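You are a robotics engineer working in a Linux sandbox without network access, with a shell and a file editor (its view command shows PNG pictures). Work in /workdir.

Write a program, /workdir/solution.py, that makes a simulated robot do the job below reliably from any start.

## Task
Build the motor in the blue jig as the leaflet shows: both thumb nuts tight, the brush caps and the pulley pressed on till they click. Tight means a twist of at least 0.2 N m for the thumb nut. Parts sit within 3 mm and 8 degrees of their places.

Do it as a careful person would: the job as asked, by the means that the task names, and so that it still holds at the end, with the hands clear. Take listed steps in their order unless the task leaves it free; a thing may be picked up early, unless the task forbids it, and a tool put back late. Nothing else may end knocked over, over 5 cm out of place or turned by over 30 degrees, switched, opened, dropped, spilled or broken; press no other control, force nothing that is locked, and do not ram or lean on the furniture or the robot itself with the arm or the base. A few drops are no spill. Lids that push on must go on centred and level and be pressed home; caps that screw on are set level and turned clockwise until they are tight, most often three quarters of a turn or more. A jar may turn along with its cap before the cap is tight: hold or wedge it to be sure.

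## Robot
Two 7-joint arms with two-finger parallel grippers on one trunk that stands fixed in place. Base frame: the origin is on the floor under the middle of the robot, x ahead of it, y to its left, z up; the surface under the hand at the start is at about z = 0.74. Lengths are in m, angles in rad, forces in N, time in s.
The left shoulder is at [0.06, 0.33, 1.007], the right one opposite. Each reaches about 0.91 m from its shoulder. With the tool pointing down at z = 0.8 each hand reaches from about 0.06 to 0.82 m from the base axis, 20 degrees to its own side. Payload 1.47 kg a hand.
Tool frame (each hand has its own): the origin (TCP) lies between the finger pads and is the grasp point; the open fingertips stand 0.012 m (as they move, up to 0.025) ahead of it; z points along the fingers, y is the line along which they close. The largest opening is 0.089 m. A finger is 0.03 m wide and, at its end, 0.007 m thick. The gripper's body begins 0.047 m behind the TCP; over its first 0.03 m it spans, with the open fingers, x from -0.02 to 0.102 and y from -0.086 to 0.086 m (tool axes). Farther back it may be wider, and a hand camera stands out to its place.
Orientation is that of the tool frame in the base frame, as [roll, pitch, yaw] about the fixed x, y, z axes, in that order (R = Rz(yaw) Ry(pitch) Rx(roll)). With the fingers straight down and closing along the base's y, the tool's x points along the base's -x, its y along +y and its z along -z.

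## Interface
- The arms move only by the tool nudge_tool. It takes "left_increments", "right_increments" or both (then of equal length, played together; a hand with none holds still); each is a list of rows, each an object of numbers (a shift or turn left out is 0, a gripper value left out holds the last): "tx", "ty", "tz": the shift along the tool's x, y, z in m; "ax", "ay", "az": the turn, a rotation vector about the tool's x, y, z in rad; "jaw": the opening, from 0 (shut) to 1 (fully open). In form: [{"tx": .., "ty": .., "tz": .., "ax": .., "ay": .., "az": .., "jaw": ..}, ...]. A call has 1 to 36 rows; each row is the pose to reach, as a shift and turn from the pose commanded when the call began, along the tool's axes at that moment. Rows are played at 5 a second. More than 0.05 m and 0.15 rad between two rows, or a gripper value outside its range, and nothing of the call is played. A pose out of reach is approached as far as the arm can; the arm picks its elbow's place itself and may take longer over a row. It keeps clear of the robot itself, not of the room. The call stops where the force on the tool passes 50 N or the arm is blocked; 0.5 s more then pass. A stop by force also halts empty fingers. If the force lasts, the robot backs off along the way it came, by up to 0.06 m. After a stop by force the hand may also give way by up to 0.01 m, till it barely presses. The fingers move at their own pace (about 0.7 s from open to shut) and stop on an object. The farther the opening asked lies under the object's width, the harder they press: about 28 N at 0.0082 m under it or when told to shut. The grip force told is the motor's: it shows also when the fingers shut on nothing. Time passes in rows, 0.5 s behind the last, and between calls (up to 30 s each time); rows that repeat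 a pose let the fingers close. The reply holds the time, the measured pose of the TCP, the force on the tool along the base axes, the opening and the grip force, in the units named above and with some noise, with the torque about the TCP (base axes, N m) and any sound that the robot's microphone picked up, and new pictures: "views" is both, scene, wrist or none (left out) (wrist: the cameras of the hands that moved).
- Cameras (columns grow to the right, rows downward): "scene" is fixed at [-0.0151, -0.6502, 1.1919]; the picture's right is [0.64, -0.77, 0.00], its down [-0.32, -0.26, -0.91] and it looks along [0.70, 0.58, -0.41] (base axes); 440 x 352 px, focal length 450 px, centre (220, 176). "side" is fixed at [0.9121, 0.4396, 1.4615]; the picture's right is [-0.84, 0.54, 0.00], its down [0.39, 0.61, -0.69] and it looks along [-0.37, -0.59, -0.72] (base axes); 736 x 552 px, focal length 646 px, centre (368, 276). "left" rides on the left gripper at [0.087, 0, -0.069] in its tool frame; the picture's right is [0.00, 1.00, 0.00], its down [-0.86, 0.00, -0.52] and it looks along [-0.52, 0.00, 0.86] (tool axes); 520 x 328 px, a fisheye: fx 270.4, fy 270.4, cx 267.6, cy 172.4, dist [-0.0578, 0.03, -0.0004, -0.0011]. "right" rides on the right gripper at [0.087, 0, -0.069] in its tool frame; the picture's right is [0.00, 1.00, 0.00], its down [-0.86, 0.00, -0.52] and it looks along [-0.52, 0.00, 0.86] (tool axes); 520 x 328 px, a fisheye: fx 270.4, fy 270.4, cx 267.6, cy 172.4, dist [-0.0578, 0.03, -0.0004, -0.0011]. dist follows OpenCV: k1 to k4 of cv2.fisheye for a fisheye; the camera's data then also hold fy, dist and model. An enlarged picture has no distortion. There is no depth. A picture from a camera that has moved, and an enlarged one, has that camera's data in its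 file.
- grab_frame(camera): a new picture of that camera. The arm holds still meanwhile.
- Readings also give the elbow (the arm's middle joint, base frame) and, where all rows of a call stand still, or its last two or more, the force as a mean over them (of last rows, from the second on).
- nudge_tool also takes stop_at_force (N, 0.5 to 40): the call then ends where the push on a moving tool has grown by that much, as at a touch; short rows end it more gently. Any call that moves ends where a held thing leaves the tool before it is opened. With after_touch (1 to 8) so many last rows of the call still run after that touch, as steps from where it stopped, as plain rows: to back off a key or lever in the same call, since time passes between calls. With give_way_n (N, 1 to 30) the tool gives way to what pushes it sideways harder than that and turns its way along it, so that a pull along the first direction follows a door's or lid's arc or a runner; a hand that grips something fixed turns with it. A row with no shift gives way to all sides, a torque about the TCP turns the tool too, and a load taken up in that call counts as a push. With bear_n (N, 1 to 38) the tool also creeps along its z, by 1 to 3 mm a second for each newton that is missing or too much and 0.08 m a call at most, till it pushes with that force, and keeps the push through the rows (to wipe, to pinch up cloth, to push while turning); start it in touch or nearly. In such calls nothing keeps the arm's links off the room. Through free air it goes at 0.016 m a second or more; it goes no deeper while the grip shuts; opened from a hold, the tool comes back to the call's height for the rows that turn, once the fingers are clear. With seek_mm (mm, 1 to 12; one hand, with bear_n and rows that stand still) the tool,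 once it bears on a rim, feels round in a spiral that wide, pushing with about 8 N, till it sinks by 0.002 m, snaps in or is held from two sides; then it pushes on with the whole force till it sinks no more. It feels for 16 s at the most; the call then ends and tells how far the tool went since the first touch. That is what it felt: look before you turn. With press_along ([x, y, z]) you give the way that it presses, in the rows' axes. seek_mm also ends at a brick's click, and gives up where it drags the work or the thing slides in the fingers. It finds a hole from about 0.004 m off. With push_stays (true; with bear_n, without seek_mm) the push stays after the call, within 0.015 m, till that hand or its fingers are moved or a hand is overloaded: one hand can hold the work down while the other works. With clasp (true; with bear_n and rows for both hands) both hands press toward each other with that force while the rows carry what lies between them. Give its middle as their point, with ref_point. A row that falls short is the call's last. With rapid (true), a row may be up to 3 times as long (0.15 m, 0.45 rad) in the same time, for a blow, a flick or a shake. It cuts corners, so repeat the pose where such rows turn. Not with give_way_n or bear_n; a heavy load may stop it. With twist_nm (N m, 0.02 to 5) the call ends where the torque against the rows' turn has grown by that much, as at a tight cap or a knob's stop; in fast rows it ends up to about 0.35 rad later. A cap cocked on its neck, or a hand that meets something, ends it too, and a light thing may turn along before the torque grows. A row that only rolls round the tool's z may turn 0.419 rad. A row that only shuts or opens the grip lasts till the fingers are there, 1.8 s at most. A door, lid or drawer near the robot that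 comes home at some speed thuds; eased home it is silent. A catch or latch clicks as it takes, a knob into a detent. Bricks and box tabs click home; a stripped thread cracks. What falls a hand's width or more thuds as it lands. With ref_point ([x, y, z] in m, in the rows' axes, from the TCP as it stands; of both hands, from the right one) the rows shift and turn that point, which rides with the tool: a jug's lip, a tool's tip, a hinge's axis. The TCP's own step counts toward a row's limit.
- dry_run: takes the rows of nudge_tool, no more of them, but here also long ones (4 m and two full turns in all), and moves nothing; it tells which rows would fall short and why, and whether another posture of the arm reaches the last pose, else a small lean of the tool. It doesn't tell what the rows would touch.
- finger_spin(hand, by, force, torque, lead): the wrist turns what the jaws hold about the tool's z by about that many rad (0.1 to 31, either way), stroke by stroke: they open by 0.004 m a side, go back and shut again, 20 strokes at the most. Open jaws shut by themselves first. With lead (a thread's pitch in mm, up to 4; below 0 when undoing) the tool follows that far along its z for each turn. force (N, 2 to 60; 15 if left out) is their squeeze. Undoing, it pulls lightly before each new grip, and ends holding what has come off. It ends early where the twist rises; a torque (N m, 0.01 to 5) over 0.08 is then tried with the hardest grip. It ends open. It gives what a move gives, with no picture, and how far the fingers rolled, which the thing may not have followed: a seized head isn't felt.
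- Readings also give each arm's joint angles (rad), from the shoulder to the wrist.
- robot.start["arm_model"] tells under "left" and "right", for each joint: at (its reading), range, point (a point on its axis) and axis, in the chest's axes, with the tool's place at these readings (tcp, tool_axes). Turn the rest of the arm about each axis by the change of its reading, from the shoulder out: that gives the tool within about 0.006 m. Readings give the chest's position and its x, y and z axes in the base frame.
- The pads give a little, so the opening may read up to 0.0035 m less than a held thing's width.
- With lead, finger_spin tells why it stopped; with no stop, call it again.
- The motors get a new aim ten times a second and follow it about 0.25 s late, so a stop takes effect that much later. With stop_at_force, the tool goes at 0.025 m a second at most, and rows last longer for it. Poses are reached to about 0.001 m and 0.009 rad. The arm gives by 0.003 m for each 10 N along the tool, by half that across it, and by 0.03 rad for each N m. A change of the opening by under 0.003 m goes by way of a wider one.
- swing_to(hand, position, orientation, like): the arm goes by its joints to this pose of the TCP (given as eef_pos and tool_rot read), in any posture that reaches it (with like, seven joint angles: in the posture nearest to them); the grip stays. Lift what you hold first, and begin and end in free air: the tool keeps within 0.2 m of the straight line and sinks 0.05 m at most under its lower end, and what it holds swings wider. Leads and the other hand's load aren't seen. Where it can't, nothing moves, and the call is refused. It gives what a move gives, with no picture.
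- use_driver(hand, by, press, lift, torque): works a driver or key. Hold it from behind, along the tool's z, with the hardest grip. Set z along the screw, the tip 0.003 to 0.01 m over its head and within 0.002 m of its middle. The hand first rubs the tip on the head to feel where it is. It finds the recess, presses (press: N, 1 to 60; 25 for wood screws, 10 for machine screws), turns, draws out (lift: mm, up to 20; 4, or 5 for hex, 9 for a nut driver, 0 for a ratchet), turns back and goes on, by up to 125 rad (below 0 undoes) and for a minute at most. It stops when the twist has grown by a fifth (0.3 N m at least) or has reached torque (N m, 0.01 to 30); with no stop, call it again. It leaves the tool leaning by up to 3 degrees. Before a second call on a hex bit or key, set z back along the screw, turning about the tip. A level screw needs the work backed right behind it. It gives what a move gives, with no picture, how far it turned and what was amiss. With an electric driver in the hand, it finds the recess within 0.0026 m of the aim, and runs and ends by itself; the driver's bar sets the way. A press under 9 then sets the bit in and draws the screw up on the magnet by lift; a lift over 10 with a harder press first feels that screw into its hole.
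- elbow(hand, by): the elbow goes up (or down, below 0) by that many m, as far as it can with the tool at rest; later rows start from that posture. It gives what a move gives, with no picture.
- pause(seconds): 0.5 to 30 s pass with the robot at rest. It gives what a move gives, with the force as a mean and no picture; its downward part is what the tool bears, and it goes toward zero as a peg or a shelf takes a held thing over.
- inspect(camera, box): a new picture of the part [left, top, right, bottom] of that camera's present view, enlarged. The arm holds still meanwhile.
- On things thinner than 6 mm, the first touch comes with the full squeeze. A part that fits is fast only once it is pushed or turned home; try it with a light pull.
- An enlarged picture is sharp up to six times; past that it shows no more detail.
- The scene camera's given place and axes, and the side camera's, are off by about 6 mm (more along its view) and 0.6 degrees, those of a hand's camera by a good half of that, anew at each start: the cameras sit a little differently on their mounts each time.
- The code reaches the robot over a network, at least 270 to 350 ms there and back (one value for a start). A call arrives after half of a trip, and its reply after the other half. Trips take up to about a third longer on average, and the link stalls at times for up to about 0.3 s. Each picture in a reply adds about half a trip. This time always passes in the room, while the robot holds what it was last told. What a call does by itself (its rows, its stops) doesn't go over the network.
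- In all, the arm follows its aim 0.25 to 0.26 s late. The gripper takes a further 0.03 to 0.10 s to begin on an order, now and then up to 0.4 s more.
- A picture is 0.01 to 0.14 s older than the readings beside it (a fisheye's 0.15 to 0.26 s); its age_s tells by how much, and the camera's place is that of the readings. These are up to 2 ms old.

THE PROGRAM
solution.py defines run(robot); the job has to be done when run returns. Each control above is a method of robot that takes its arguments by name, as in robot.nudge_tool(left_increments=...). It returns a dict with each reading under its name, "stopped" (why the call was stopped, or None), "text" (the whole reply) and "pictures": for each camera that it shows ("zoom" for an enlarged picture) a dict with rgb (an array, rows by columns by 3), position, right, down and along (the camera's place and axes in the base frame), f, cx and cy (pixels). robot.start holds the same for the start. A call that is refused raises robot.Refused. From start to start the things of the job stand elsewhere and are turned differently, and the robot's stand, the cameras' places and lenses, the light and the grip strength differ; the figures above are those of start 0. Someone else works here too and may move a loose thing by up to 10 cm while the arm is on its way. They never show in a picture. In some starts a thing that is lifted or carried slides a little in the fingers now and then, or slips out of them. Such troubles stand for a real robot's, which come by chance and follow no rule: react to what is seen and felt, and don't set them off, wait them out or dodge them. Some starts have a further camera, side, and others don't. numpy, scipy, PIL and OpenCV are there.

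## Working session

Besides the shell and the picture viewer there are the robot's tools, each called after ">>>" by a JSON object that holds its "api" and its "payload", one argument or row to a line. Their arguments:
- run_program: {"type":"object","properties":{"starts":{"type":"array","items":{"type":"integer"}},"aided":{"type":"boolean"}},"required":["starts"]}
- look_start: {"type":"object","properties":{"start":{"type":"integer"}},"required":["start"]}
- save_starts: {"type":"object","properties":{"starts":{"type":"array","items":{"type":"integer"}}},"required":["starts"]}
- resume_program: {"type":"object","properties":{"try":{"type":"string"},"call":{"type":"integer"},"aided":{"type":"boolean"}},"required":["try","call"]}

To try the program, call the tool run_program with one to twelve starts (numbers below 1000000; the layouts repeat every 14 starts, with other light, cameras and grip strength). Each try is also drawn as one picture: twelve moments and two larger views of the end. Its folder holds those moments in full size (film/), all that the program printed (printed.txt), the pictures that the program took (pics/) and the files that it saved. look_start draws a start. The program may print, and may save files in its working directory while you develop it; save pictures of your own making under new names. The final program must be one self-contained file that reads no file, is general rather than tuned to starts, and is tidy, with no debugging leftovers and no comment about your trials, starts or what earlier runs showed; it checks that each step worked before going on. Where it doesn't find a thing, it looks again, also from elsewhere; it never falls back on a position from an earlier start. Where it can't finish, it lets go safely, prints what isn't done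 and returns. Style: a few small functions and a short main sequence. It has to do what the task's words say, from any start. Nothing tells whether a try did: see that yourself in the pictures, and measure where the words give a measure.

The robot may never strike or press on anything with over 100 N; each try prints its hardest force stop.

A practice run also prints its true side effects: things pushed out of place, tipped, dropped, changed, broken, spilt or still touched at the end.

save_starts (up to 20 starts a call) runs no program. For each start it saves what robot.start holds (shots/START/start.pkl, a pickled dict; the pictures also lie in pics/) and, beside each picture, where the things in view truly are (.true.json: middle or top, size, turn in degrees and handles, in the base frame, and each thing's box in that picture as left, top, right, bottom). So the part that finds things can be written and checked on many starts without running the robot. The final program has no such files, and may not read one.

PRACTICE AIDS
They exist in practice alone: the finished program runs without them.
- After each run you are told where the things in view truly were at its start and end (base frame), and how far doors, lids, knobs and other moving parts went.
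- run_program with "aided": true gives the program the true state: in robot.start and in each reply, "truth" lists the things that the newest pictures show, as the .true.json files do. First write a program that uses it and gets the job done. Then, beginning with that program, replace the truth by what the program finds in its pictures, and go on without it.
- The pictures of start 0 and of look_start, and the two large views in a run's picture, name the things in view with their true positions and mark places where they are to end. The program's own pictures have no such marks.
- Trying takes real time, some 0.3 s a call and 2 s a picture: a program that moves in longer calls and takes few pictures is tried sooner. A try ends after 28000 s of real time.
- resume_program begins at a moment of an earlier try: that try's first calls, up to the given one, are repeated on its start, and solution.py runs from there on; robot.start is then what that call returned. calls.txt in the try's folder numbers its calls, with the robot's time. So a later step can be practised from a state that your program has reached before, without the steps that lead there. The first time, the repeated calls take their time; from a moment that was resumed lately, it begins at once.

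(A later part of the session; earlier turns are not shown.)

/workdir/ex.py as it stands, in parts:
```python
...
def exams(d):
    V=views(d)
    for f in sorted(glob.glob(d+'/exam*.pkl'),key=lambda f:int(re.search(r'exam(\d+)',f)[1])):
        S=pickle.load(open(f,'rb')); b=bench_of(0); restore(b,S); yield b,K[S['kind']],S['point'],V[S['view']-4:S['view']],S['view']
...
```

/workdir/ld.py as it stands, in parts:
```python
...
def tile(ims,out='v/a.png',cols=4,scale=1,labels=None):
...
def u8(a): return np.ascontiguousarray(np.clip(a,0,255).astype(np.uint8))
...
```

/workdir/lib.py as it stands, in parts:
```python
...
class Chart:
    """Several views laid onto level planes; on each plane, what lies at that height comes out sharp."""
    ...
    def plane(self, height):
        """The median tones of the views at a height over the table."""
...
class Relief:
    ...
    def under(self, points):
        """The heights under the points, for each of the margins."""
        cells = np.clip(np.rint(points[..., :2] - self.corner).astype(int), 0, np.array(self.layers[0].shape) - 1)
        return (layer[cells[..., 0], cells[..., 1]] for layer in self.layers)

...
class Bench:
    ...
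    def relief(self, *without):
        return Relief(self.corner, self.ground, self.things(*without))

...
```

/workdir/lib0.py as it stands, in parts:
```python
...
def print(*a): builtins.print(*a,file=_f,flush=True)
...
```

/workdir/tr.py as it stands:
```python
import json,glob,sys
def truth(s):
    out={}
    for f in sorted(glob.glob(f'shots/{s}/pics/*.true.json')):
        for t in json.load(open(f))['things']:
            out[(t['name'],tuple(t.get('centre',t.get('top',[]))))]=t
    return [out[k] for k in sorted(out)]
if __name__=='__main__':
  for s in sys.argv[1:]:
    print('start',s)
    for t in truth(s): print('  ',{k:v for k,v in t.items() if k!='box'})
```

```bash
cd /workdir && cat src/g_bench.py src/h_work.py
```

```text
# ---------------------------------------------------------------- the bench

LOOKING_HEIGHT = 210.0


class Bench:
    """Both hands, and what is known of the table."""

    def __init__(self, robot):
        self.hands = [Hand(robot, name) for name in ("left", "right")]
        self.hand = None                    # the one that is at work
        self.table, self.jig, self.motor = ROUGH_TABLE, None, None
        self.chart, self.corner, self.ground = None, None, None
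        self.built, self.loose, self.ever_seen, self.not_there = [], [], [], []

    def things(self, *without):
        built = [Thing(seat.kind, self.motor @ seat.place) for seat in self.built]
        return [self.jig] + built + [thing for thing in self.loose if thing not in without]

    def around(self, thing):
        """The things that may hide part of this one."""
        return [other for other in self.things() if (distance := norm(other.middle - thing.middle)) < 140
                and (other.kind is not thing.kind or distance > 10)]

    def relief(self, *without):
        return Relief(self.corner, self.ground, self.things(*without))

    def aloft(self, hand, tool):
        """The pose, raised till the hand and its load pass over all parts."""
        return hand.drawn_in(raised(tool, max(0.0, self.table + TRAVEL_HEIGHT - carry(tool, cloud(hand))[:, 2].min())))

    def route(self, hand, tool):
        """Up, across and down; round the leaflet where that is in the way."""
        up, over = self.aloft(hand, hand.aim), self.aloft(hand, tool)
        relief = self.ground is not None and self.relief()
        if relief and any(relief.room(carry(on_way, cloud(hand))) < 3 for on_way in hand.way([up, over], 20)
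                          if apart(on_way, up) > 10):
            log('  detour')  #dev
            return up, *(pose(min(0.0, self.jig.place[0, 3] - end[0, 3])) @ end for end in (up, over)), over, tool
        return up, over, tool

    def park(self, hand):
        hand.fly(*self.route(hand, hand.upright_at(hand.shoulder + [400, 210 * hand.side, 0])))

    def take_turn(self, hand):
        if hand is not self.hand:
            self.park(self.hands[hand.side > 0])
            self.hand = hand

    def travel(self, hand, tool, opening=None):
        self.take_turn(hand)
        hand.fly(*self.route(hand, tool), opening=opening)

    def hand_for(self, point):
        """The hand at work if it reaches the point with its fingers down, else the nearer one."""
        if self.hand.stretch(self.hand.upright_at(point)) < ARM_LENGTH - 10:
            return self.hand
        return self.hands[int(point[1] < 0)]

    def views_from(self, stations, height=LOOKING_HEIGHT, away=True):
        """Wide pictures from above these places, looking away from the robot or toward it."""
        views = []
        for x, y in stations:
            hand, point = self.hands[int(y < 0)], np.array([x, y, self.table + height])
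            wrist = np.clip(np.copysign(PI, hand.wrist) * away - hand.outward(pose(*point)), -2.85, 2.85)
            self.travel(hand, hand.drawn_in(hand.upright_at(point, wrist)), FULL_OPENING)
            views.append(hand.look())
        return views

    def close_views(self, point, radius):
        """Enlarged pictures of what lies round a point, from four sides."""
        over = np.r_[np.clip(point[:2], *self.jig.place[:2, 3] + [(-260, -380), (90, 380)]), self.table + LOOKING_HEIGHT]
        hand, views = self.hands[int(over[1] < 0)], []
        for wrist in np.copysign(1, hand.wrist) * np.array([2.4, 0.8, -0.8, -2.4]):
            self.travel(hand, hand.drawn_in(hand.upright_at(over, wrist) @ pose(40)), FULL_OPENING)
            views.append(hand.look(point, radius))
        return views

    def find_jig(self):
        """Finds the blue jig, and from it how the cameras sit on the hands."""
        views = [hand.first_view for hand in self.hands]
        for lanes in ((), (100, -100), (-350, 350)):
            views += self.views_from([(520, lane) for lane in lanes], 260)
            spots = Chart(views, self.table, (250, -700), (900, 700)).spots(JIG.tone, *JIG.patch, 1)
            log('jig', spots)  #dev
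            if spots and spots[0][0] > 0.3:
                break
        else:
            raise Trouble("the blue jig was not found")
        rough, albums = pose(*spots[0][1][:2], self.table), {}
        for hand in self.hands:
            self.take_turn(hand)
            albums[hand] = views_round(hand, rough)
        self.jig = Thing(JIG, calibrate(albums, rough))
        self.table, self.motor = self.jig.place[2, 3], raised(self.jig.place, JIG.height)
        log('jig', short(self.jig.place))  #dev

    def missing(self):
        return [kind for kind in PARTS + [SOCKET] if sum(thing.kind is kind for thing in self.things()) < kind.count]

    def surveys(self):
        """Charts of the whole work place, each from other places than the last."""
        x, y = self.jig.place[:2, 3]
        for width, rows, away in ((320, (-220, -100, 20, 130), True), (320, (-170, -40), False), (400, (-160, -40, 80), True)):
            lanes = sorted(y + np.arange(-width, width + 1, 160), key=lambda lane: (lane * self.hand.side < 0, abs(lane)))
            stations = [(x + row, lane) for index, lane in enumerate(lanes) for row in rows[::1 - 2 * (index % 2)]]
            yield Chart(self.views_from(stations, away=away), self.table, (x - FRONT, y - 500), (FAR, y + 500), self.chart)

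    def find_parts(self, wanted):
        """Looks for the loose parts, from more and more places till those of the wanted kinds are found."""
        for chart in self.surveys():
            self.loose = [thing for thing in self.loose if not chart.denies(thing, self.around(thing))]
            log('missing', [kind.name for kind in self.missing()])  #dev
            if not self.chart:
                self.chart, self.corner = chart, chart.grid[0, 0]
                self.recognise(chart, first=True)
            self.recognise(chart, first=False)
            self.ground = ground_of(self.chart, [self.jig] + self.ever_seen)
            if not set(wanted) & set(self.missing()):
                return

    def recognise(self, chart, first):
        """Adds the missing parts that the chart shows: at first only those that stand upright in the work place."""
        for kind in self.missing():
            attitudes = [pose()] + ([] if first or kind is SOCKET else kind.toppled)
            for merit, thing in chart.candidates(kind, self.things()[1:], attitudes):
                inside = abs(thing.middle[1] - self.jig.place[1, 3]) < WORK_PLACE
                needed = (0.5 if inside else np.inf) if first else (0.45 if inside else 0.6)
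                taken = any(covers(other, thing.middle) for other in self.things()[1:])
                refuted = sum(thing.matches(other, 8, 0.3) for other in self.not_there) > 1
                if merit > needed and not taken and not refuted and kind in self.missing():
                    self.settle(thing)
                    self.loose.append(thing)
                    self.ever_seen.append(Thing(*thing))
                    log('found', kind.name, merit, short(thing.place))  #dev

    def news(self, chart, kind, **limits):
        alike = [thing for thing in self.things() if norm(np.subtract(thing.kind.tone, kind.tone) * [0.4, 1, 1]) < 0.4]
        return chart.news(kind, list(self.relief().under(chart.grid))[-1],
                          list(Relief(self.corner, self.ground, alike).under(chart.grid))[1], **limits)

    def likely_spots(self, kind, points):
        """Where something shows that may be a lost part: round one of these points, or else anywhere."""
        for index, point in enumerate(points):
            if all(norm(point - earlier) > 60 for earlier in points[:index]):
                chart = Chart(self.close_views(np.r_[point, self.table + 30], 140), self.table, point - 130, point + 130)
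                keep(self, kind, point)  #dev
                yield from (spot for _, spot in self.news(chart, kind)[:2])
        for chart in self.surveys():
            spots = sorted(self.news(chart, kind, highest=15), key=lambda hit: -hit[0] / (300 + norm(hit[1][:2] - points[0])))
            log('  news', [(round(m, 2), p[:2].round().tolist()) for m, p in spots[:5]])  #dev
            yield from (spot for _, spot in spots[:3])

    def find_lost(self, kind, *points):
        """Looks for a part that has fallen or was moved, till it is seen well. Returns it, or None."""
        best = 0.45, None
        for spot in self.likely_spots(kind, [point[:2] for point in points]):
            views = self.close_views(spot, kind.size + 25)
            others = [other for other in self.things() if norm(other.middle - spot) < 140]
            floors = self.table, list(self.relief().under(spot + circle(kind.radius / 2, 0)))[-1].max()
            keep(self, kind, spot)  #dev
            best = max(best, how_it_lies(views, kind, spot, floors, others), key=lambda hit: hit[0])
            log('  lost', spot.round(), best[0], best[1] and short(best[1].place))  #dev
            if best[0] > 0.55:
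                break
        return best[1]

    def settle(self, thing):
        """Sets a thing's height to that of what it stands on."""
        floor = 0.0
        if covers(self.jig, thing.middle):
            floor = JIG.height
        elif thing.kind is not SOCKET and self.chart.rack[norm(self.chart.grid - thing.middle[:2], axis=2) < 2].any():
            floor = RACK_HEIGHT
        thing.place[2, 3] = self.table + floor - min(0.0, (thing.kind.corners @ thing.place[2, :3]).min())

    def stopovers(self, kind, attitude=None):
        """Seats where a part can wait: for the armature its socket, else places on the table with room round them."""
        sockets = [thing.place for thing in self.loose if thing.kind is SOCKET]
        if kind is ARMATURE and sockets and attitude is None:
            return [Seat(kind, raised(sockets[0], 12), 12, SOCKET_TOP)]
        room = ndimage.distance_transform_edt(self.relief().layers[0][::4, ::4] < self.table + 1) * 4 - kind.size
        points = self.corner + 4 * np.dstack(np.indices(room.shape))
        merit = np.minimum(room, 60) - 0.15 * norm(points - (470, self.jig.place[1, 3] / 2), axis=2)
        merit[(room < 8) | (abs(points[..., 0] - 530) > 160)] = -np.inf
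        turn = 2 * PI if attitude is not None else PI if kind.turns == 2 else 0.1
        seats = []
        for _ in range(3):
            if np.isfinite(merit.max()):
                spot = points[merit == merit.max()][0]
                merit[norm(points - spot, axis=2) < 70] = -np.inf
                seats += [Seat(kind, pose(*spot, self.table, yaw) @ kind.resting(pose() if attitude is None else attitude))
                          for yaw in np.arange(0, turn, PI / 6)]
        return seats

    def plan(self, things, seats, *without):
        """The best way to take one of the things to one of the seats, or None."""
        plans = [plan_move(self.hands, self.relief(thing, *without), thing, seats) for thing in things]
        return min(filter(None, plans), key=lambda plan: plan.cost, default=None)

    def view_motor(self, seats, turn=0.0):
        """Looks at the motor with the parts in these seats, and follows its place by its studs while they show."""
        point = np.r_[self.motor[:2, 3], self.table + LOOKING_HEIGHT]
        hand = self.hand_for(point)
        wrist = np.clip(hand.wrist - np.copysign(turn, hand.wrist), -2.8, 2.8)
        self.travel(hand, hand.drawn_in(hand.upright_at(point, wrist) @ pose(-30)))
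        view = hand.look(carry(self.motor, [0, 0, 70]), 80)
        places = {seat.kind: seat.place for seat in seats}
        kind, offset = (TOP_BELL, places[TOP_BELL]) if NUT in places else (STUD_TIPS, pose())
        mark = Thing(kind, self.motor @ offset)
        place, support = fit([view], *mark, ON_TABLE, (5, 1.5), self.around(mark) if NUT in places else ())
        log('  motor', support, short(inv(self.jig.place) @ place)[[0, 1, 5]])  #dev
        if support > 0.45:
            self.motor = place @ inv(offset)
        return view

    def check_seat(self, seat):
        """Makes sure that the seat's part is at its place, if need be from a second side. Returns its pose."""
        for turn in (0.0, 2.0):
            view = self.view_motor(self.built + [seat], turn)
            part = seat.filled(self.motor)
            place, support = fit([view], *part, ON_TABLE, (3, 1), self.around(part))
            log('  sits', support, short(inv(part.place) @ place)[[0, 1, 5]])  #dev
            if support > 0.4 and Thing(seat.kind, place).matches(self.goal(seat), 3, 0.12):
                return place
        raise Trouble(f"the {seat.kind.name} is not seen at its place")

    def goal(self, seat):
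        return seat.filled(self.motor if self.built else raised(self.jig.place, JIG.height))


# ---------------------------------------------------------------- the work

TIGHT, AMPLY_TIGHT = 0.205, 0.24
GRIP_PRESS, TIP_PRESS = 20.0, 38.0


def plan_stopover(bench, things, seat, *without):
    """A plan that takes one of the things to where it can be gripped for the seat.

    A toppled one is stood up, or else laid so that it can be stood up next.
    """
    kind, relief, targets = seat.kind, bench.relief(*without), [[seat]]
    for attitude in [None] + kind.toppled:
        onward = [(plan.cost, stop) for stop in bench.stopovers(kind, attitude) for goals in targets
                  if things and (plan := plan_move(bench.hands, relief, Thing(kind, stop.place), goals))]
        for leeway in (1.5, 6):
            stops = [stop for cost, stop in onward if cost < min(hit[0] for hit in onward) + leeway]
            if plan := bench.plan(things, stops, *without):
                return plan
        targets.append(stops)
        things = [thing for thing in things if not thing.upright]
    return None


def plan_clearing(bench):
    """A plan for a thing that stands on the jig, or so near it that the growing motor would hinder taking it."""
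    order = [seat.kind for seat in LEAFLET]
    for thing in bench.loose:
        if thing.kind in order[1:] and apart(thing.place, bench.motor) < 130:
            stage, stops = order.index(thing.kind), bench.stopovers(thing.kind)
            then = [Thing(seat.kind, bench.motor @ seat.place) for seat in LEAFLET[:stage]]
            then += [other for other in bench.things(thing) if other.kind in order[stage:] + [JIG, SOCKET]]
            late = plan_move(bench.hands, Relief(bench.corner, bench.ground, then), thing, stops)
            if covers(bench.jig, thing.middle) or not late or late.cost > 7:
                early = bench.plan([thing], stops)
                if early and (covers(bench.jig, thing.middle) or not late or early.cost < late.cost - 3):
                    return early
    return None


def next_move(bench, seat):
    """What to move for this seat: the part itself, there or to a stopover, or first a thing that is in the way."""
    if not any(thing.kind is seat.kind for thing in bench.loose):
        bench.find_parts([seat.kind])
    things = [thing for thing in bench.loose if thing.kind is seat.kind]
    things = [thing for thing in things if covers(bench.jig, thing.middle)] or things
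    if plan := (not bench.built and plan_clearing(bench)) or bench.plan(things, [seat]) or plan_stopover(bench, things, seat):
        return plan
    for other in bench.loose:
        if other.kind not in (seat.kind, SOCKET) and min(apart(other.place, end.place) for end in things + [seat]) < 130:
            if bench.plan(things, [seat], other) or plan_stopover(bench, things, seat, other):
                if plan := bench.plan([other], bench.stopovers(other.kind)):
                    return plan
    return None


def pick(bench, plan):
    """Takes the thing after a close look, and measures how it lies in the fingers."""
    hand, thing, kind = plan.hand, plan.thing, plan.thing.kind
    thing.place, tool, hand.origin = plan.start, plan.start @ plan.grip, None
    fingertips = carry(tool, gripper_points(plan.width, plan.width))[:, 2].min()
    above = thing.highest + 8 - fingertips
    bench.travel(hand, backed_off(tool, above), plan.width + PICK_GAP)
    bench.loose.remove(thing)
    view = hand.look(thing.middle, kind.size + 8)
    place, support = fit([view], *thing, ON_TABLE, (5, 1.2, 0.5), bench.around(thing))
    log('  sight', support, short(inv(plan.start) @ place))  #dev
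    if support < 0.5:
        bench.not_there.append(thing)
        raise Trouble(f"the {kind.name} is not where it was")
    thing.place, tool = place, place @ plan.grip
    blocked = hand.play(hand.way([backed_off(tool, above - 4), tool], 5), stop_at_force=5)
    log('  at', short(inv(tool) @ hand.tool))  #dev
    if not blocked and hand.is_at(tool):
        hand.set_opening(0)
    if abs(hand.opening - plan.width + 0.5) > 3:
        hand.set_opening(plan.width + PICK_GAP)
        raise Trouble(f"the fingers did not get the {kind.name}")
    view = hand.look(thing.middle, kind.size + 4)
    place, support = fit([view], *thing, ON_TABLE, (2, 0.6), bench.around(thing))
    hand.load, hand.origin = Thing(kind, inv(view.tool) @ place), Seat(kind, place)
    log('  held', hand.opening, support, short(plan.grip @ hand.load.place))  #dev
    hand.move(raised(hand.aim, 20), step=8)


def check_load(bench, hand):
    """Follows a slide of the load in the fingers."""
    kind, held = hand.load
    view = hand.look(carry(hand.tool @ held, kind.middle), kind.size + 8)
    before = view.tool @ held
    place, support = fit([view], kind, before, ON_TABLE, (1.2, 0.5))
    slides = np.array([[*view.tool[:3, 0], 0, 0, 0], [*view.tool[:3, 2], 0, 0, 0], [0, 0, 0, *view.tool[:3, 1]]])
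    slid, better = max((fit([view], kind, fit([view], kind, before, slides, spans)[0], np.eye(6), (0.5,))
                        for spans in ((2, 0.7), (10, 3, 1))), key=lambda hit: hit[1])
    log('  load', support, short(inv(before) @ place), 'slid', better, short(inv(before) @ slid))  #dev
    if better > support + 0.1 or apart(place, before) > 0.7:
        place, support = slid, better
    if support < 0.55:
        place, support = max((place, support), fit([view], kind, before, ON_TABLE, (8, 2, 0.6)), key=lambda hit: hit[1])
        log('  wide', support, short(inv(before) @ place))  #dev
    if support < 0.4:
        raise Trouble(f"the {kind.name} is not seen well in the fingers")
    hand.load.place = inv(view.tool) @ place


def take_aim(bench, hand, seat):
    """Hovers beside the seat and looks at the load and the guide. Returns how far off the guide stands."""
    tool = seat.place @ inv(hand.load.place)
    aside = pose(yaw=heading_and_lean(tool)[0])[:3, 0] * (seat.kind.radius + 15 if seat.guide else 0)
    bench.travel(hand, bench.aloft(hand, pose(*-aside) @ tool))
    check_load(bench, hand)
    if not seat.guide:
        return np.zeros(2)
    expected = raised(seat.place, seat.entry)
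    view = hand.look(expected[:3, 3], seat.guide.size + 4)
    screens = [thing for thing in bench.things() if thing.kind is TOP_BELL and seat.guide is not BOX_TOP]
    place, support = fit([view], seat.guide, expected, SHIFTS[:2], (4, 1.2, 0.5),
                         screens + [Thing(seat.kind, view.tool @ hand.load.place)])
    log('  guide', seat.guide.name, support, (place - expected)[:2, 3])  #dev
    return (place - expected)[:2, 3] * (support > 0.4)


def lower(bench, hand, seat, offset):
    """Lowers the load to its seat, feeling for the way in where it is held up. Tells whether it got there."""
    tool = seat.place @ inv(hand.load.place)

    def at(height):
        # The shaft leans in its bush, and is drawn upright on the way down.
        share = np.interp(height / seat.entry, [0.4, 0.8], [0, 1]) if seat.guide is SHAFT_TIP else 1.0
        return pose(*share * offset, height) @ tool

    if not hand.move(bench.aloft(hand, at(seat.entry)), at(seat.entry + 5), step=30):
        return False
    for may_seek in (True, True, False):
        heights = [hand.aim[2, 3] - tool[2, 3] - 1.5]
        while heights[-1] > seat.short - 2:
            wary = heights[-1] > seat.entry - 3 or heights[-1] < seat.short + 7
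            heights.append(heights[-1] - 1.5 - (0 if wary else seat.entry / 32))
        hand.play([at(height) for height in heights[-36:]], stop_at_force=6)
        left = hand.tool[2, 3] - tool[2, 3]
        log('  down', left, (hand.tool - at(left))[:2, 3], hand.force)  #dev
        if left < seat.short + 1.5 or not seat.entry:
            return True
        if may_seek:
            hand.play([hand.aim] * 3, bear_n=12, seek_mm=3, press_along=(-hand.aim[2, :3]).tolist())
            log('  seek', hand.tool[2, 3] - tool[2, 3], hand.force)  #dev
            if hand.tool[2, 3] - tool[2, 3] > left - 1.5:
                return False
            hand.play([at(hand.tool[2, 3] - tool[2, 3])] * 2)
    return False


def press(hand, depth, force):
    """Pushes down by a depth and by what the arm gives under the force, then eases off."""
    start = hand.tool[2, 3]  #dev
    hand.play([raised(hand.aim, -way) for way in np.arange(1.5, depth + 0.3 * force + 2, 1.5)], stop_at_force=force)
    log('  pressed', hand.tool[2, 3] - start + depth, hand.force, hand.clicked)  #dev
    hand.play([raised(hand.aim, hand.tool[2, 3] - hand.aim[2, 3])])


def let_go(hand):
    """Opens the fingers and lifts them clear of the part."""
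    (kind, held), hand.load = hand.load, None
    clear = Thing(kind, hand.tool @ held).highest + 8 - carry(hand.tool, cloud(hand))[:, 2].min()
    hand.play([hand.aim] * 2 + hand.way([raised(hand.aim, clear)], 10), hand.opening + RELEASE_GAP + 1)


def set_down(bench, hand, seat):
    """Brings the load to the seat and lets go of it; what must click is pressed till it does."""
    if not any(lower(bench, hand, seat, take_aim(bench, hand, seat)) for _ in range(3)):
        raise Trouble(f"the {seat.kind.name} does not go in")
    if seat.snaps and not hand.clicked:
        press(hand, (hand.tool @ hand.load.place - seat.place)[2, 3], GRIP_PRESS)
    let_go(hand)
    if seat.snaps and not hand.clicked:
        hand.set_opening(0)
        press(hand, carry(hand.tool, cloud(hand))[:, 2].min() - seat.place[2, 3] - seat.kind.height, TIP_PRESS)
    if not seat.in_motor:
        thing = Thing(seat.kind, seat.place)
        if thing := thing if thing.upright and not seat.short else bench.find_lost(seat.kind, thing.middle):
            bench.loose.append(thing)


def set_aside(bench, hand):
    """Puts the load down where there is room, else where it came from."""
    kind, held = hand.load
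    seats = look_alikes(bench.stopovers(kind)) + [hand.origin]
    seat = best_stance(hand, bench.relief(), seats[::-1], inv(held), round(hand.opening), RELEASE_GAP)[1]
    set_down(bench, hand, seat)


def screw_tight(bench, nut):
    """Runs the nut down its stud, stroke by stroke with the hardest grip. Tells whether the twist showed it tight."""
    width = NUT.holds[0].width
    point = carry(nut, [0, 0, tip_length(width) - 3])
    hand = bench.hand_for(point)
    bench.travel(hand, hand.upright_at(point), width + PICK_GAP)
    turned = 0.0
    # Fingers that slip before they have twist to spare settle for the twist that is asked.
    for twist_nm in [AMPLY_TIGHT] * 11 + [TIGHT] * 12:
        hand.roll(WRIST_RANGE, width + 7)
        stopped = hand.roll(-WRIST_RANGE, 0, twist_nm=twist_nm)
        turned += WRIST_RANGE - hand.wrist
        if turned > 34 or stopped: log('  stroke', twist_nm, turned, hand.squeeze, hand.torque[2], hand.force, hand.tool[:3, 3] - point)  #dev
        if tight := bool(stopped) and turned > 9 * PI:
            break
    hand.set_opening(width + PICK_GAP)
    return tight


def recover(bench, plan, seat):
    """After a move has failed: empties the hand, and looks where things are now.

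    Returns the part's pose if it turns out to sit at the seat.
    """
    hand, kind, point = plan.hand, plan.thing.kind, plan.hand.tool[:3, 3]
    if hand.load or not hand.origin:
        hand.mishaps.append((plan.goal.place if hand.load else plan.start) @ plan.grip)
    if hand.load:
        set_aside(bench, hand)
    fallen = kind in bench.missing() and bench.find_lost(kind, point, plan.thing.middle, bench.motor[:3, 3])
    if bench.built:
        bench.view_motor(bench.built)
    else:
        bench.motor = raised(bench.jig.place, JIG.height)
    if fallen and fallen.matches(seat.filled(bench.motor), 3, 0.1) and (hand.clicked or not seat.snaps):
        bench.view_motor(bench.built + [seat])
        return fallen.place
    if fallen:
        bench.loose.append(fallen)
    else:
        bench.find_parts([kind], point)
    return None


def bring_part(bench, seat):
    """Moves things till a part is seen to sit at this seat of the motor. Returns its pose."""
    unfinished, searches = None, 0
    for _ in range(12):
        try:
            if unfinished and (place := recover(bench, unfinished, seat)) is not None:
                return place
            unfinished = plan = next_move(bench, replace(seat, place=bench.motor @ seat.place))
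            if not plan:
                if (searches := searches + 1) > 1:
                    break
                bench.loose = [thing for thing in bench.loose if thing.kind is not seat.kind]
                raise Trouble(f"no {seat.kind.name} was found that a hand can bring to its place")
            log('STEP', plan.thing.kind.name, plan.hand.name, plan.cost, 'grip', short(plan.grip)[[0, 2, 4, 5]], 'from', short(plan.start).round(), 'to', short(plan.goal.place).round(), 'real', round(_tm.time() - _T0))  #dev
            pick(bench, plan)
            set_down(bench, plan.hand, plan.goal)
            if plan.goal.in_motor:
                return bench.check_seat(seat)
            unfinished = None
        except Trouble as trouble:
            print(f"Looking again, as {trouble}.")
            log('TROUBLE', trouble)  #dev
    raise Trouble(f"the {seat.kind.name} did not get to its place")


def fit_part(bench, seat):
    """One step of the leaflet. Returns what is amiss with the fitted part, if anything."""
    for hand in bench.hands:
        hand.clicked = False
    place = bring_part(bench, seat)
    bench.built.append(seat)
    if seat.snaps and not any(hand.clicked for hand in bench.hands):
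        return [f"a {seat.kind.name} has not clicked"]
    if seat.kind is NUT and not screw_tight(bench, place):
        return ["a thumb nut has not come tight"]
    return []


def clear_hands(bench):
    if bench.hand:
        if bench.hand.load:
            set_aside(bench, bench.hand)
        bench.park(bench.hand)


def run(robot):
    robot = Spy(robot)  #dev
    bench, amiss = Bench(robot), []
    try:
        bench.find_jig()
        bench.find_parts(PARTS)
        for seat in LEAFLET:
            keep(bench)  #dev
            amiss += fit_part(bench, seat)
    except (Trouble, robot.Refused) as trouble:
        amiss += [str(trouble), "still to be fitted: " + ", ".join(seat.kind.name for seat in LEAFLET[len(bench.built):])]
    except Exception: log(_tb.format_exc()); amiss.append('CRASH')  #dev
    try:
        clear_hands(bench)
    except (Trouble, robot.Refused) as trouble:
        amiss.append(f"the hands are not clear, as {trouble}")
    print(f"Not done: {'; '.join(amiss)}." if amiss else "The motor is built.")
    log('real', _tm.time() - _T0)  #dev
```

```bash
cd /workdir && cat build.py dev.py x_drop.py x_none.py ex.py ld.py lg.sh mk.py mock.py; ls runs | tail -30
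```

```text
import sys,glob
# build.py [extra files...] : concatenates src/*.py and extras into solution.py; lib.py = src + dev
src=''.join(open(f).read() for f in sorted(glob.glob('src/*.py')))
open('lib.py','w').write(src+open('dev.py').read())
if len(sys.argv)>1:
    if sys.argv[1]=='final': open('solution.py','w').write(''.join(l for l in src.splitlines(True) if not l.rstrip().endswith('#dev')).rstrip()+'\n')
    else: open('solution.py','w').write(src+open('dev.py').read()+''.join(open(f).read() for f in sys.argv[1:]))
# ---- development hooks
import traceback as _tb, pickle as _pk, time as _tm, builtins as _bi, os as _os, warnings as _wa
_wa.filterwarnings("ignore",message="Gimbal")
np.set_printoptions(precision=2,suppress=True,linewidth=170)
_LIVE=__name__=='<run_path>'
_f=open('out.txt','a') if _LIVE else None
_T0=_tm.time(); _S=dict(calls=0,t=0,views=0)
def log(*a): _bi.print('[%d c%d v%d]'%(_S['t'],_S['calls'],_S['views']-1),*[round(float(x),2) if isinstance(x,(float,np.floating)) else x for x in a],file=_f,flush=True)
def short(T): return np.r_[T[:3,3],np.degrees(Rotation.from_matrix(T[:3,:3]).as_euler('xyz'))].round(2)
if _LIVE:
    _vi=View.__init__
    def _vinit(s,picture,camera,tool=None,opening=0.0):
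        _vi(s,picture,camera,tool,opening)
        q=dict(picture); q['rgb']=cv2.imencode('.jpg',np.ascontiguousarray(picture['rgb'][...,::-1]),[1,98,cv2.IMWRITE_JPEG_SAMPLING_FACTOR,cv2.IMWRITE_JPEG_SAMPLING_FACTOR_444])[1]
        with open('views.pkl','ab') as g: _pk.dump((q,camera,tool,opening),g)
        s.n=_S['views']; _S['views']+=1
    View.__init__=_vinit
class Spy:
    def __init__(s,r): s._r=r; s.start=r.start; s.Refused=r.Refused
    def __getattr__(s,n):
        f=getattr(s._r,n)
        def g(**k):
            try: r=f(**k)
            except s.Refused as e: log('REFUSED',n,str(e)); raise
            _S['calls']+=1; _S['t']=r.get('time',_S['t'])
            ex=[l for l in r['text'].split('\n') if not l.startswith(('left_','right_','chest','time')) and 'joints allow' not in l and 'times; it has' not in l]
            if (ex and n not in('grab_frame','inspect')) or r.get('stopped'): log('   >',n,ex,'STOPPED:'+str(r['stopped']) if r.get('stopped') else '')
            if r.get('truth'): _S['truth']=r['truth']
            return r
        return g
def keep(b):
    th=lambda L:[(t.kind.name,t.place) for t in L]
    _pk.dump(dict(mounts=[(h.mount,h.given_mount) for h in b.hands],jig=b.jig.place,motor=b.motor,built=len(b.built),seen=th(b.ever_seen),hand=b.hand.name,loose=th(b.loose),corner=b.corner,ground=cv2.imencode('.png',np.uint16(np.rint(b.ground-b.table)))[1]),open('state%d.pkl'%_S['calls'],'wb'))
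_keep0=keep
def keep(b,kind=None,point=None):
    _keep0(b)
    if kind is not None:
        f='state%d.pkl'%_S['calls']; S=_pk.load(open(f,'rb')); _os.remove(f); _pk.dump(dict(S,kind=kind.name,point=point,view=_S['views']),open('exam%d.pkl'%_S['calls'],'wb'))
def restore(b,S):
    K={k.name:k for k in PARTS+[SOCKET,JIG]}
    for h,(m,g) in zip(b.hands,S['mounts']): h.mount,h.given_mount=m,g
    b.jig=Thing(JIG,S['jig']); b.table=S['jig'][2,3]; b.motor=S['motor']; b.built=LEAFLET[:S['built']]; b.corner=S['corner']
    b.loose=[Thing(K[n],p) for n,p in S['loose']]; b.ever_seen=[Thing(K[n],p) for n,p in S['seen']]; b.ground=np.float32(cv2.imdecode(S['ground'],-1))+np.float32(b.table)
    b.hand=[h for h in b.hands if h.name==S['hand']][0]

# ---- development: the first steps only, each with one part let go on the way
_STEPS=5; _DROP=range(5)
_run0,_pick0=run,pick
def run(robot):
    global pick
    rng=np.random.default_rng(int(robot.start['pictures']['scene']['rgb'].sum())); D=dict(left=None,done=set())
    del LEAFLET[_STEPS:]
    def pick(b,p):
        D['left']=None; _pick0(b,p); n=len(b.built)
        if n in _DROP and n not in D['done'] and p.goal.in_motor and p.thing.upright:
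            D['done'].add(n); D.update(left=int(rng.integers(2,32)),w=p.width,calls=0)
    class R:
        start,Refused=robot.start,robot.Refused
        def __getattr__(s,n): return getattr(robot,n)
        def nudge_tool(s,**k):
            key=[q for q in k if q.endswith('increments')][0]; rows=k[key]
            if D['left'] is not None and len(k)==1:
                D['calls']+=1
                if D['left']<len(rows) or D['calls']>=2:
                    i=min(D['left'],len(rows)-2,32); D['left']=None
                    k[key]=rows[:i]+[dict(r,jaw=min(1,(D['w']+14)/88.7)) for r in rows[i:i+2]]+[dict(rows[i+1],jaw=0)]*2
                    log('DROP row',i,'of',len(rows),'call',D['calls'])
                else: D['left']-=len(rows)
            return robot.nudge_tool(**k)
    _run0(R())
# offline: redo the recorded searches of a run
from mock import *
def exams(d):
    V=views(d)
    for f in sorted(glob.glob(d+'/exam*.pkl'),key=lambda f:int(re.search(r'exam(\d+)',f)[1])):
        S=pickle.load(open(f,'rb')); b=bench_of(0); restore(b,S); yield b,K[S['kind']],S['point'],V[S['view']-4:S['view']],S['view']
def lies(b,kind,spot,W):
    others=[o for o in b.things() if norm(o.middle-spot)<140]; floors=b.table,list(b.relief().under(spot+circle(kind.radius/2,0)))[-1].max()
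    return how_it_lies(W,kind,spot,floors,others)
tilt=lambda P:round(np.degrees(np.arccos(np.clip(P[2,2],-1,1))))
if __name__=='__main__':
  for d in sys.argv[1:]:
    for b,kind,p,W,n in exams('runs/'+d):
        L=[]; lib.log=lambda *a: L.append(round(float(a[2]),2)) if 'lean' in a[0] else None; t=time.time()
        if d.startswith('018') or len(p)==2:
            N=b.news(Chart(W,b.table,p[:2]-130,p[:2]+130),kind); print(n,kind.name,'news',[(round(float(m),2),q.round().tolist()) for m,q in N],round(time.time()-t)); p=N[0][1] if d.startswith('018') and N else None
        if p is not None:
            s,th=lies(b,kind,p,W); print(n,'   lies',round(s,2),th and (th.middle.round(),tilt(th.place),th.place[:2,2].round(2)),L,round(time.time()-t),flush=True)
import pickle,glob,numpy as np,cv2,sys
from PIL import Image
def run_dir(n): return sorted(glob.glob('runs/%03d_*'%n))[0] if n>=0 else sorted(glob.glob('runs/*'))[n]
def load(n): return pickle.load(open(run_dir(n)+'/log.pkl','rb'))
def tile(ims,out='v/a.png',cols=4,scale=1,labels=None):
    ims=[cv2.resize(np.ascontiguousarray(i),None,fx=scale,fy=scale,interpolation=cv2.INTER_AREA if scale<1 else cv2.INTER_CUBIC) for i in ims]
    h=max(i.shape[0] for i in ims);w=max(i.shape[1] for i in ims); cols=min(cols,len(ims))
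    M=np.zeros((h*((len(ims)+cols-1)//cols),w*cols,3),np.uint8)
    for k,i in enumerate(ims):
        if i.ndim==2: i=np.dstack([i]*3)
        if labels: cv2.putText(i,str(labels[k]),(3,14),0,0.5,(255,255,0),1,cv2.LINE_AA)
        M[(k//cols)*h:(k//cols)*h+i.shape[0],(k%cols)*w:(k%cols)*w+i.shape[1]]=i
    Image.fromarray(M).save(out)
np.set_printoptions(precision=4,suppress=True,linewidth=160)
def ray(p,uv):
    q=(np.atleast_2d(uv)-[p['cx'],p['cy']])/p['f']
    if p.get('model')=='fisheye':
        td=np.hypot(*q.T); t=td.copy(); k=p['dist']
        for _ in range(10): t=td/(1+k[0]*t**2+k[1]*t**4+k[2]*t**6+k[3]*t**8)
        c=np.c_[q*(np.sin(t)/td)[:,None],np.cos(t)]
    else: c=np.c_[q,np.ones(len(q))]
    return c@np.array([p['right'],p['down'],p['along']])
def onz(p,uv,z):
    d=ray(p,np.array(uv,float)); return p['position']+d*((z-p['position'][2])/d[:,2])[:,None]
def views(d):
    import lib
    out=[]
    with open(d+'/views.pkl','rb') as f:
        while True:
            try: q,c,t,o=pickle.load(f)
            except EOFError: break
            out.append((q,c,t,o))
    class L:
        def __len__(s): return len(out)
        def __getitem__(s,i):
            if isinstance(i,slice): return [s[k] for k in range(len(out))[i]]
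            q,c,t,o=out[i]; v=lib.View(dict(q,rgb=cv2.imdecode(q['rgb'],1)[...,::-1]),c,t,o); v.n=i; return v
    return L()
def u8(a): return np.ascontiguousarray(np.clip(a,0,255).astype(np.uint8))
def draw(v,items,others=(),zoom=1,crop=None,gamma=1):
    import lib
    im=cv2.resize(u8(255*(v.rgb/255)**gamma),None,fx=zoom,fy=zoom,interpolation=cv2.INTER_CUBIC); allp=[]
    for k,(kind,T) in enumerate(items):
        X,n=lib.outline(v,kind,T,others); uv=(v.project(lib.carry(T,X))+.5)*zoom-.5; allp.append(uv)
        for u in uv: cv2.circle(im,tuple(np.rint(u*16).astype(int)),10,(255,0,255),-1,cv2.LINE_AA,4)
    if crop:
        c=np.vstack(allp); c=(c.min(0)+c.max(0))/2; im=cv2.getRectSubPix(im,(crop,crop),tuple(map(float,c)))
    return im
def sdir(s): return ('runs/008_start%d' if s in(0,1,7) else 'runs/009_start%d')%s
#!/bin/bash
# compact log
grep -v ' found \| cand ' $1/out.txt | sed -E 's/ +/ /g; s/\[ /[/g; s/ \]/]/g' | sed -E 's/the commanded pose is now the measured one//g; s/STOPPED:.*//; s/> nudge_tool //; s/ \((left|right) hand\)//; s/the force on the tool changed by as much as was asked.*/F/; s/the torque grew by the amount asked.*/T/; s/the (left|right) tool went since the first touch/went/; s/it sank and bears again, or is held from two sides/sank/; s/stopped in row/row/'
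# offline: first survey on the recordings -> v/w*.pkl
from sv import *
import lib,warnings; warnings.simplefilter('ignore')
class R: pass
def bench_of(s):
    r=R(); r.start=pickle.load(open('shots/%d/start.pkl'%s,'rb')); r.start.setdefault('text',''); b=Bench(r); b.hand=b.hands[0]; return b
if __name__=='__main__':
  for s in map(int,sys.argv[1:]):
    out=[]
    lib.log=lambda *a: out.append(a) if a[0]=='found' else None
    V,J=survey(s); b=bench_of(s); b.jig=Thing(JIG,J); b.table=J[2,3]; b.motor=raised(J,10); b.views_from=lambda st,**k:V; t=time.time()
    b.find_parts([])
    print(s,round(time.time()-t),'missing',[k.name for k in b.missing()],[(a[1],round(a[2],2),a[3].round().tolist()) for a in out if a[2]<.6 or abs(a[3][2]-b.table-6*(a[1]=='stud sleeve'))>1],flush=True)
    pickle.dump((b.corner,b.ground,[(t.kind.name,t.place) for t in b.loose+[b.jig]]),open('v/w%d.pkl'%s,'wb'))
# offline: the whole sequence on a kinematic stand-in, with true vision
from mk import *
K={k.name:k for k in PARTS+[SOCKET,JIG]}
class Mock:
    class Refused(Exception): pass
    def __init__(s,b):
        s.b=b; s.T={h.name:h.tool.copy() for h in b.hands}; s.w={h.name:h.wrist_at(h.tool) for h in b.hands}; s.o={h.name:88.7 for h in b.hands}; s.t=0; s.n=0; s.width=0; s.spun=0; s.warn=[]; s.fail=None
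    def reply(s,stopped=None,text=''):
        r=dict(stopped=stopped,text=text)
        for h in s.b.hands:
            n=h.name; r[n+'_eef_pos']=s.T[n][:3,3]/1e3; r[n+'_tool_rot']=Rotation.from_matrix(s.T[n][:3,:3]).as_euler('xyz'); r[n+'_gripper_width']=s.o[n]/1e3
            r[n+'_wrist_force']=r[n+'_torque']=[0,0,0]; r[n+'_joint angles']=[0,0,0,0,0,0,h.side*s.w[n]]
        return r
    def nudge_tool(s,**k):
        h=[h for h in s.b.hands if h.name+'_increments' in k][0]; n=h.name; rows=k[n+'_increments']; assert 0<len(rows)<=36,len(rows)
        T0=P=s.T[n]; s.n+=1; s.t+=.85; rel=s.b.relief(*s.skip)
        for r in rows:
            T=T0@twist(np.array([r[q] for q in ROW_KEYS])*[1e3,1e3,1e3,1,1,1]); d=untwist(inv(P)@T)
            assert norm(d[:3])<=50 and (norm(d[3:])<=.15 or norm(d[:5])<1e-6 and abs(d[5])<=.419),d
            s.w[n]+=wrap(h.wrist_at(T)-s.w[n]); s.t+=max(.2,norm(d[:3])/25*('stop_at_force' in k)); P=T
            if abs(s.w[n])>3.15: s.warn.append('wrist%.1f'%s.w[n])
            if h.stretch(T)>648: s.warn.append('stretch')
            if 'jaw' in r: s.o[n]=r['jaw']*88.7 or s.width
            if not rel.room(carry(T,gripper_points(round(s.o[n]),round(s.o[n])))) and 'stop_at_force' not in k and len(rows)>2 and abs(d[2])+abs(d[0])>4: s.warn.append('hit:'+s.step)
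        s.T[n]=T
        if 'twist_nm' in k:
            s.spun+=1
            if s.spun%7==0: return s.reply('twist')
        return s.reply(text='heard: snap')
class V:
    def __init__(s,t): s.tool=t
def look(h,point=None,radius=0): h.robot.t+=.6; h.robot.pics+=1; return V(h.tool)
def world(s):
    b=bench_of(s); b.corner,b.ground,t=pickle.load(open('v/w%d.pkl'%s,'rb')); t=[Thing(K[n],p) for n,p in t]
    b.jig=t[-1]; b.loose=t[:-1]; b.table=b.jig.place[2,3]; b.motor=raised(b.jig.place,10); return b
if __name__=='__main__':
  lib.fit=lambda views,kind,place,*a,**k:(place,.9); Hand.look=look; lib._S['curve']=0
  pk=lib.pick
  for s in map(int,sys.argv[1:]):
    b=world(s); m=Mock(b); m.pics=0; m.skip=[]; out=[]; t0=time.time()
    for h in b.hands: h.robot=m
    lib.log=lambda *a: out.append(str(a[1]) if a[0]=='TROUBLE' else 'detour') if a[0] in('TROUBLE','  detour') else None
    def pick(b,p):
        m.width=p.width; m.skip=[p.thing]; m.step=p.thing.kind.name; l=-short(p.grip)[4]
        if p.cost>5 or not p.goal.in_motor: out.append('%s%s %s %.1f l%.0f'%(p.thing.kind.name[-7:],'' if p.goal.in_motor else ' STOP',p.hand.name[0],p.cost,l))
        if abs(l)>45: print('   ',p.thing.kind.name,p.hand.name,short(p.grip),'pick',short(p.start@p.grip),p.hand.wrist_at(p.start@p.grip),'put',short(p.goal.place@p.grip),p.hand.wrist_at(p.goal.place@p.grip))
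        pk(b,p)
    lib.pick=pick; m.step=''; b.park(b.hands[1])
    try:
        for seat in LEAFLET: lib.fit_part(b,seat)
        clear_hands(b)
    except Trouble as e: out.append('FAIL '+str(e))
    print(s,'cpu',round(time.time()-t0),'t',round(m.t),'calls',m.n,'pics',m.pics,'; '.join(out),set(m.warn),flush=True)
010_start13
010_start2
010_start6
010_start8
011_start9
012_start14
012_start15
012_start17
012_start21
012_start24
012_start26
013_start26
014_start26
015_start26
016_start29
016_start30
016_start32
016_start33
016_start35
016_start36
017_start37
017_start38
017_start39
017_start40
017_start41
017_start49
018_start17
018_start37
018_start38
018_start40
```

```bash
cd /workdir && export OMP_NUM_THREADS=1 && python3 build.py && cat > t.py <<'E'
from ex import *
ims=[]
for d in ['018_start37','018_start38','018_start40','018_start17']:
    for b,kind,p,W,n in exams('runs/'+d):
        c=Chart(W,b.table,p[:2]-130,p[:2]+130); T=c.plane(8)
        print(d,n,kind.name,p.round())
        a=u8(128+T@np.float32([[90,90,90],[250,-100,-100],[80,80,-250]]))
        k=list(b.relief().under(c.grid))[-1]>b.table+1
        a[cv2.morphologyEx(np.uint8(k),cv2.MORPH_GRADIENT,np.ones((2,2)))>0]=(255,0,255)
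        ims.append(a)
tile(ims,cols=6,scale=2)
E
python3 t.py; cat sv.py; ls runs/016_start29 runs/017_start39 | head -60
```

```text
018_start37 43 studded end bell [370. 450. 758.]
018_start37 53 bronze bush [466. 118. 751.]
018_start38 43 thumb nut [400. -55. 752.]
018_start38 50 field ring [ 372. -235.  769.]
018_start40 43 brush cap [ 480. -143.  750.]
018_start17 43 pulley [470. 199. 752.]
018_start17 50 stud sleeve [374. 263. 747.]
from ld import *
from lib import *
from tr import truth
import re,time
C=pickle.load(open('cals.pkl','rb'))
def survey(s):
    V=views(sdir(s)); o=open(sdir(s)+'/out.txt').read(); out=[]
    for h in('left','right'):
        for i in eval(re.search(r'survey %s (.*)'%h,o)[1]):
            v=V[i]; v.camera=v.tool@C[s,h][0]; out.append(v)
    return out,C[s,'left'][1]
runs/016_start29:
calls.txt
film
film.png
out.txt
pics
printed.txt
solution.py
state77.pkl
views.pkl

runs/017_start39:
calls.txt
film
film.png
out.txt
pics
printed.txt
solution.py
state74.pkl
views.pkl
```

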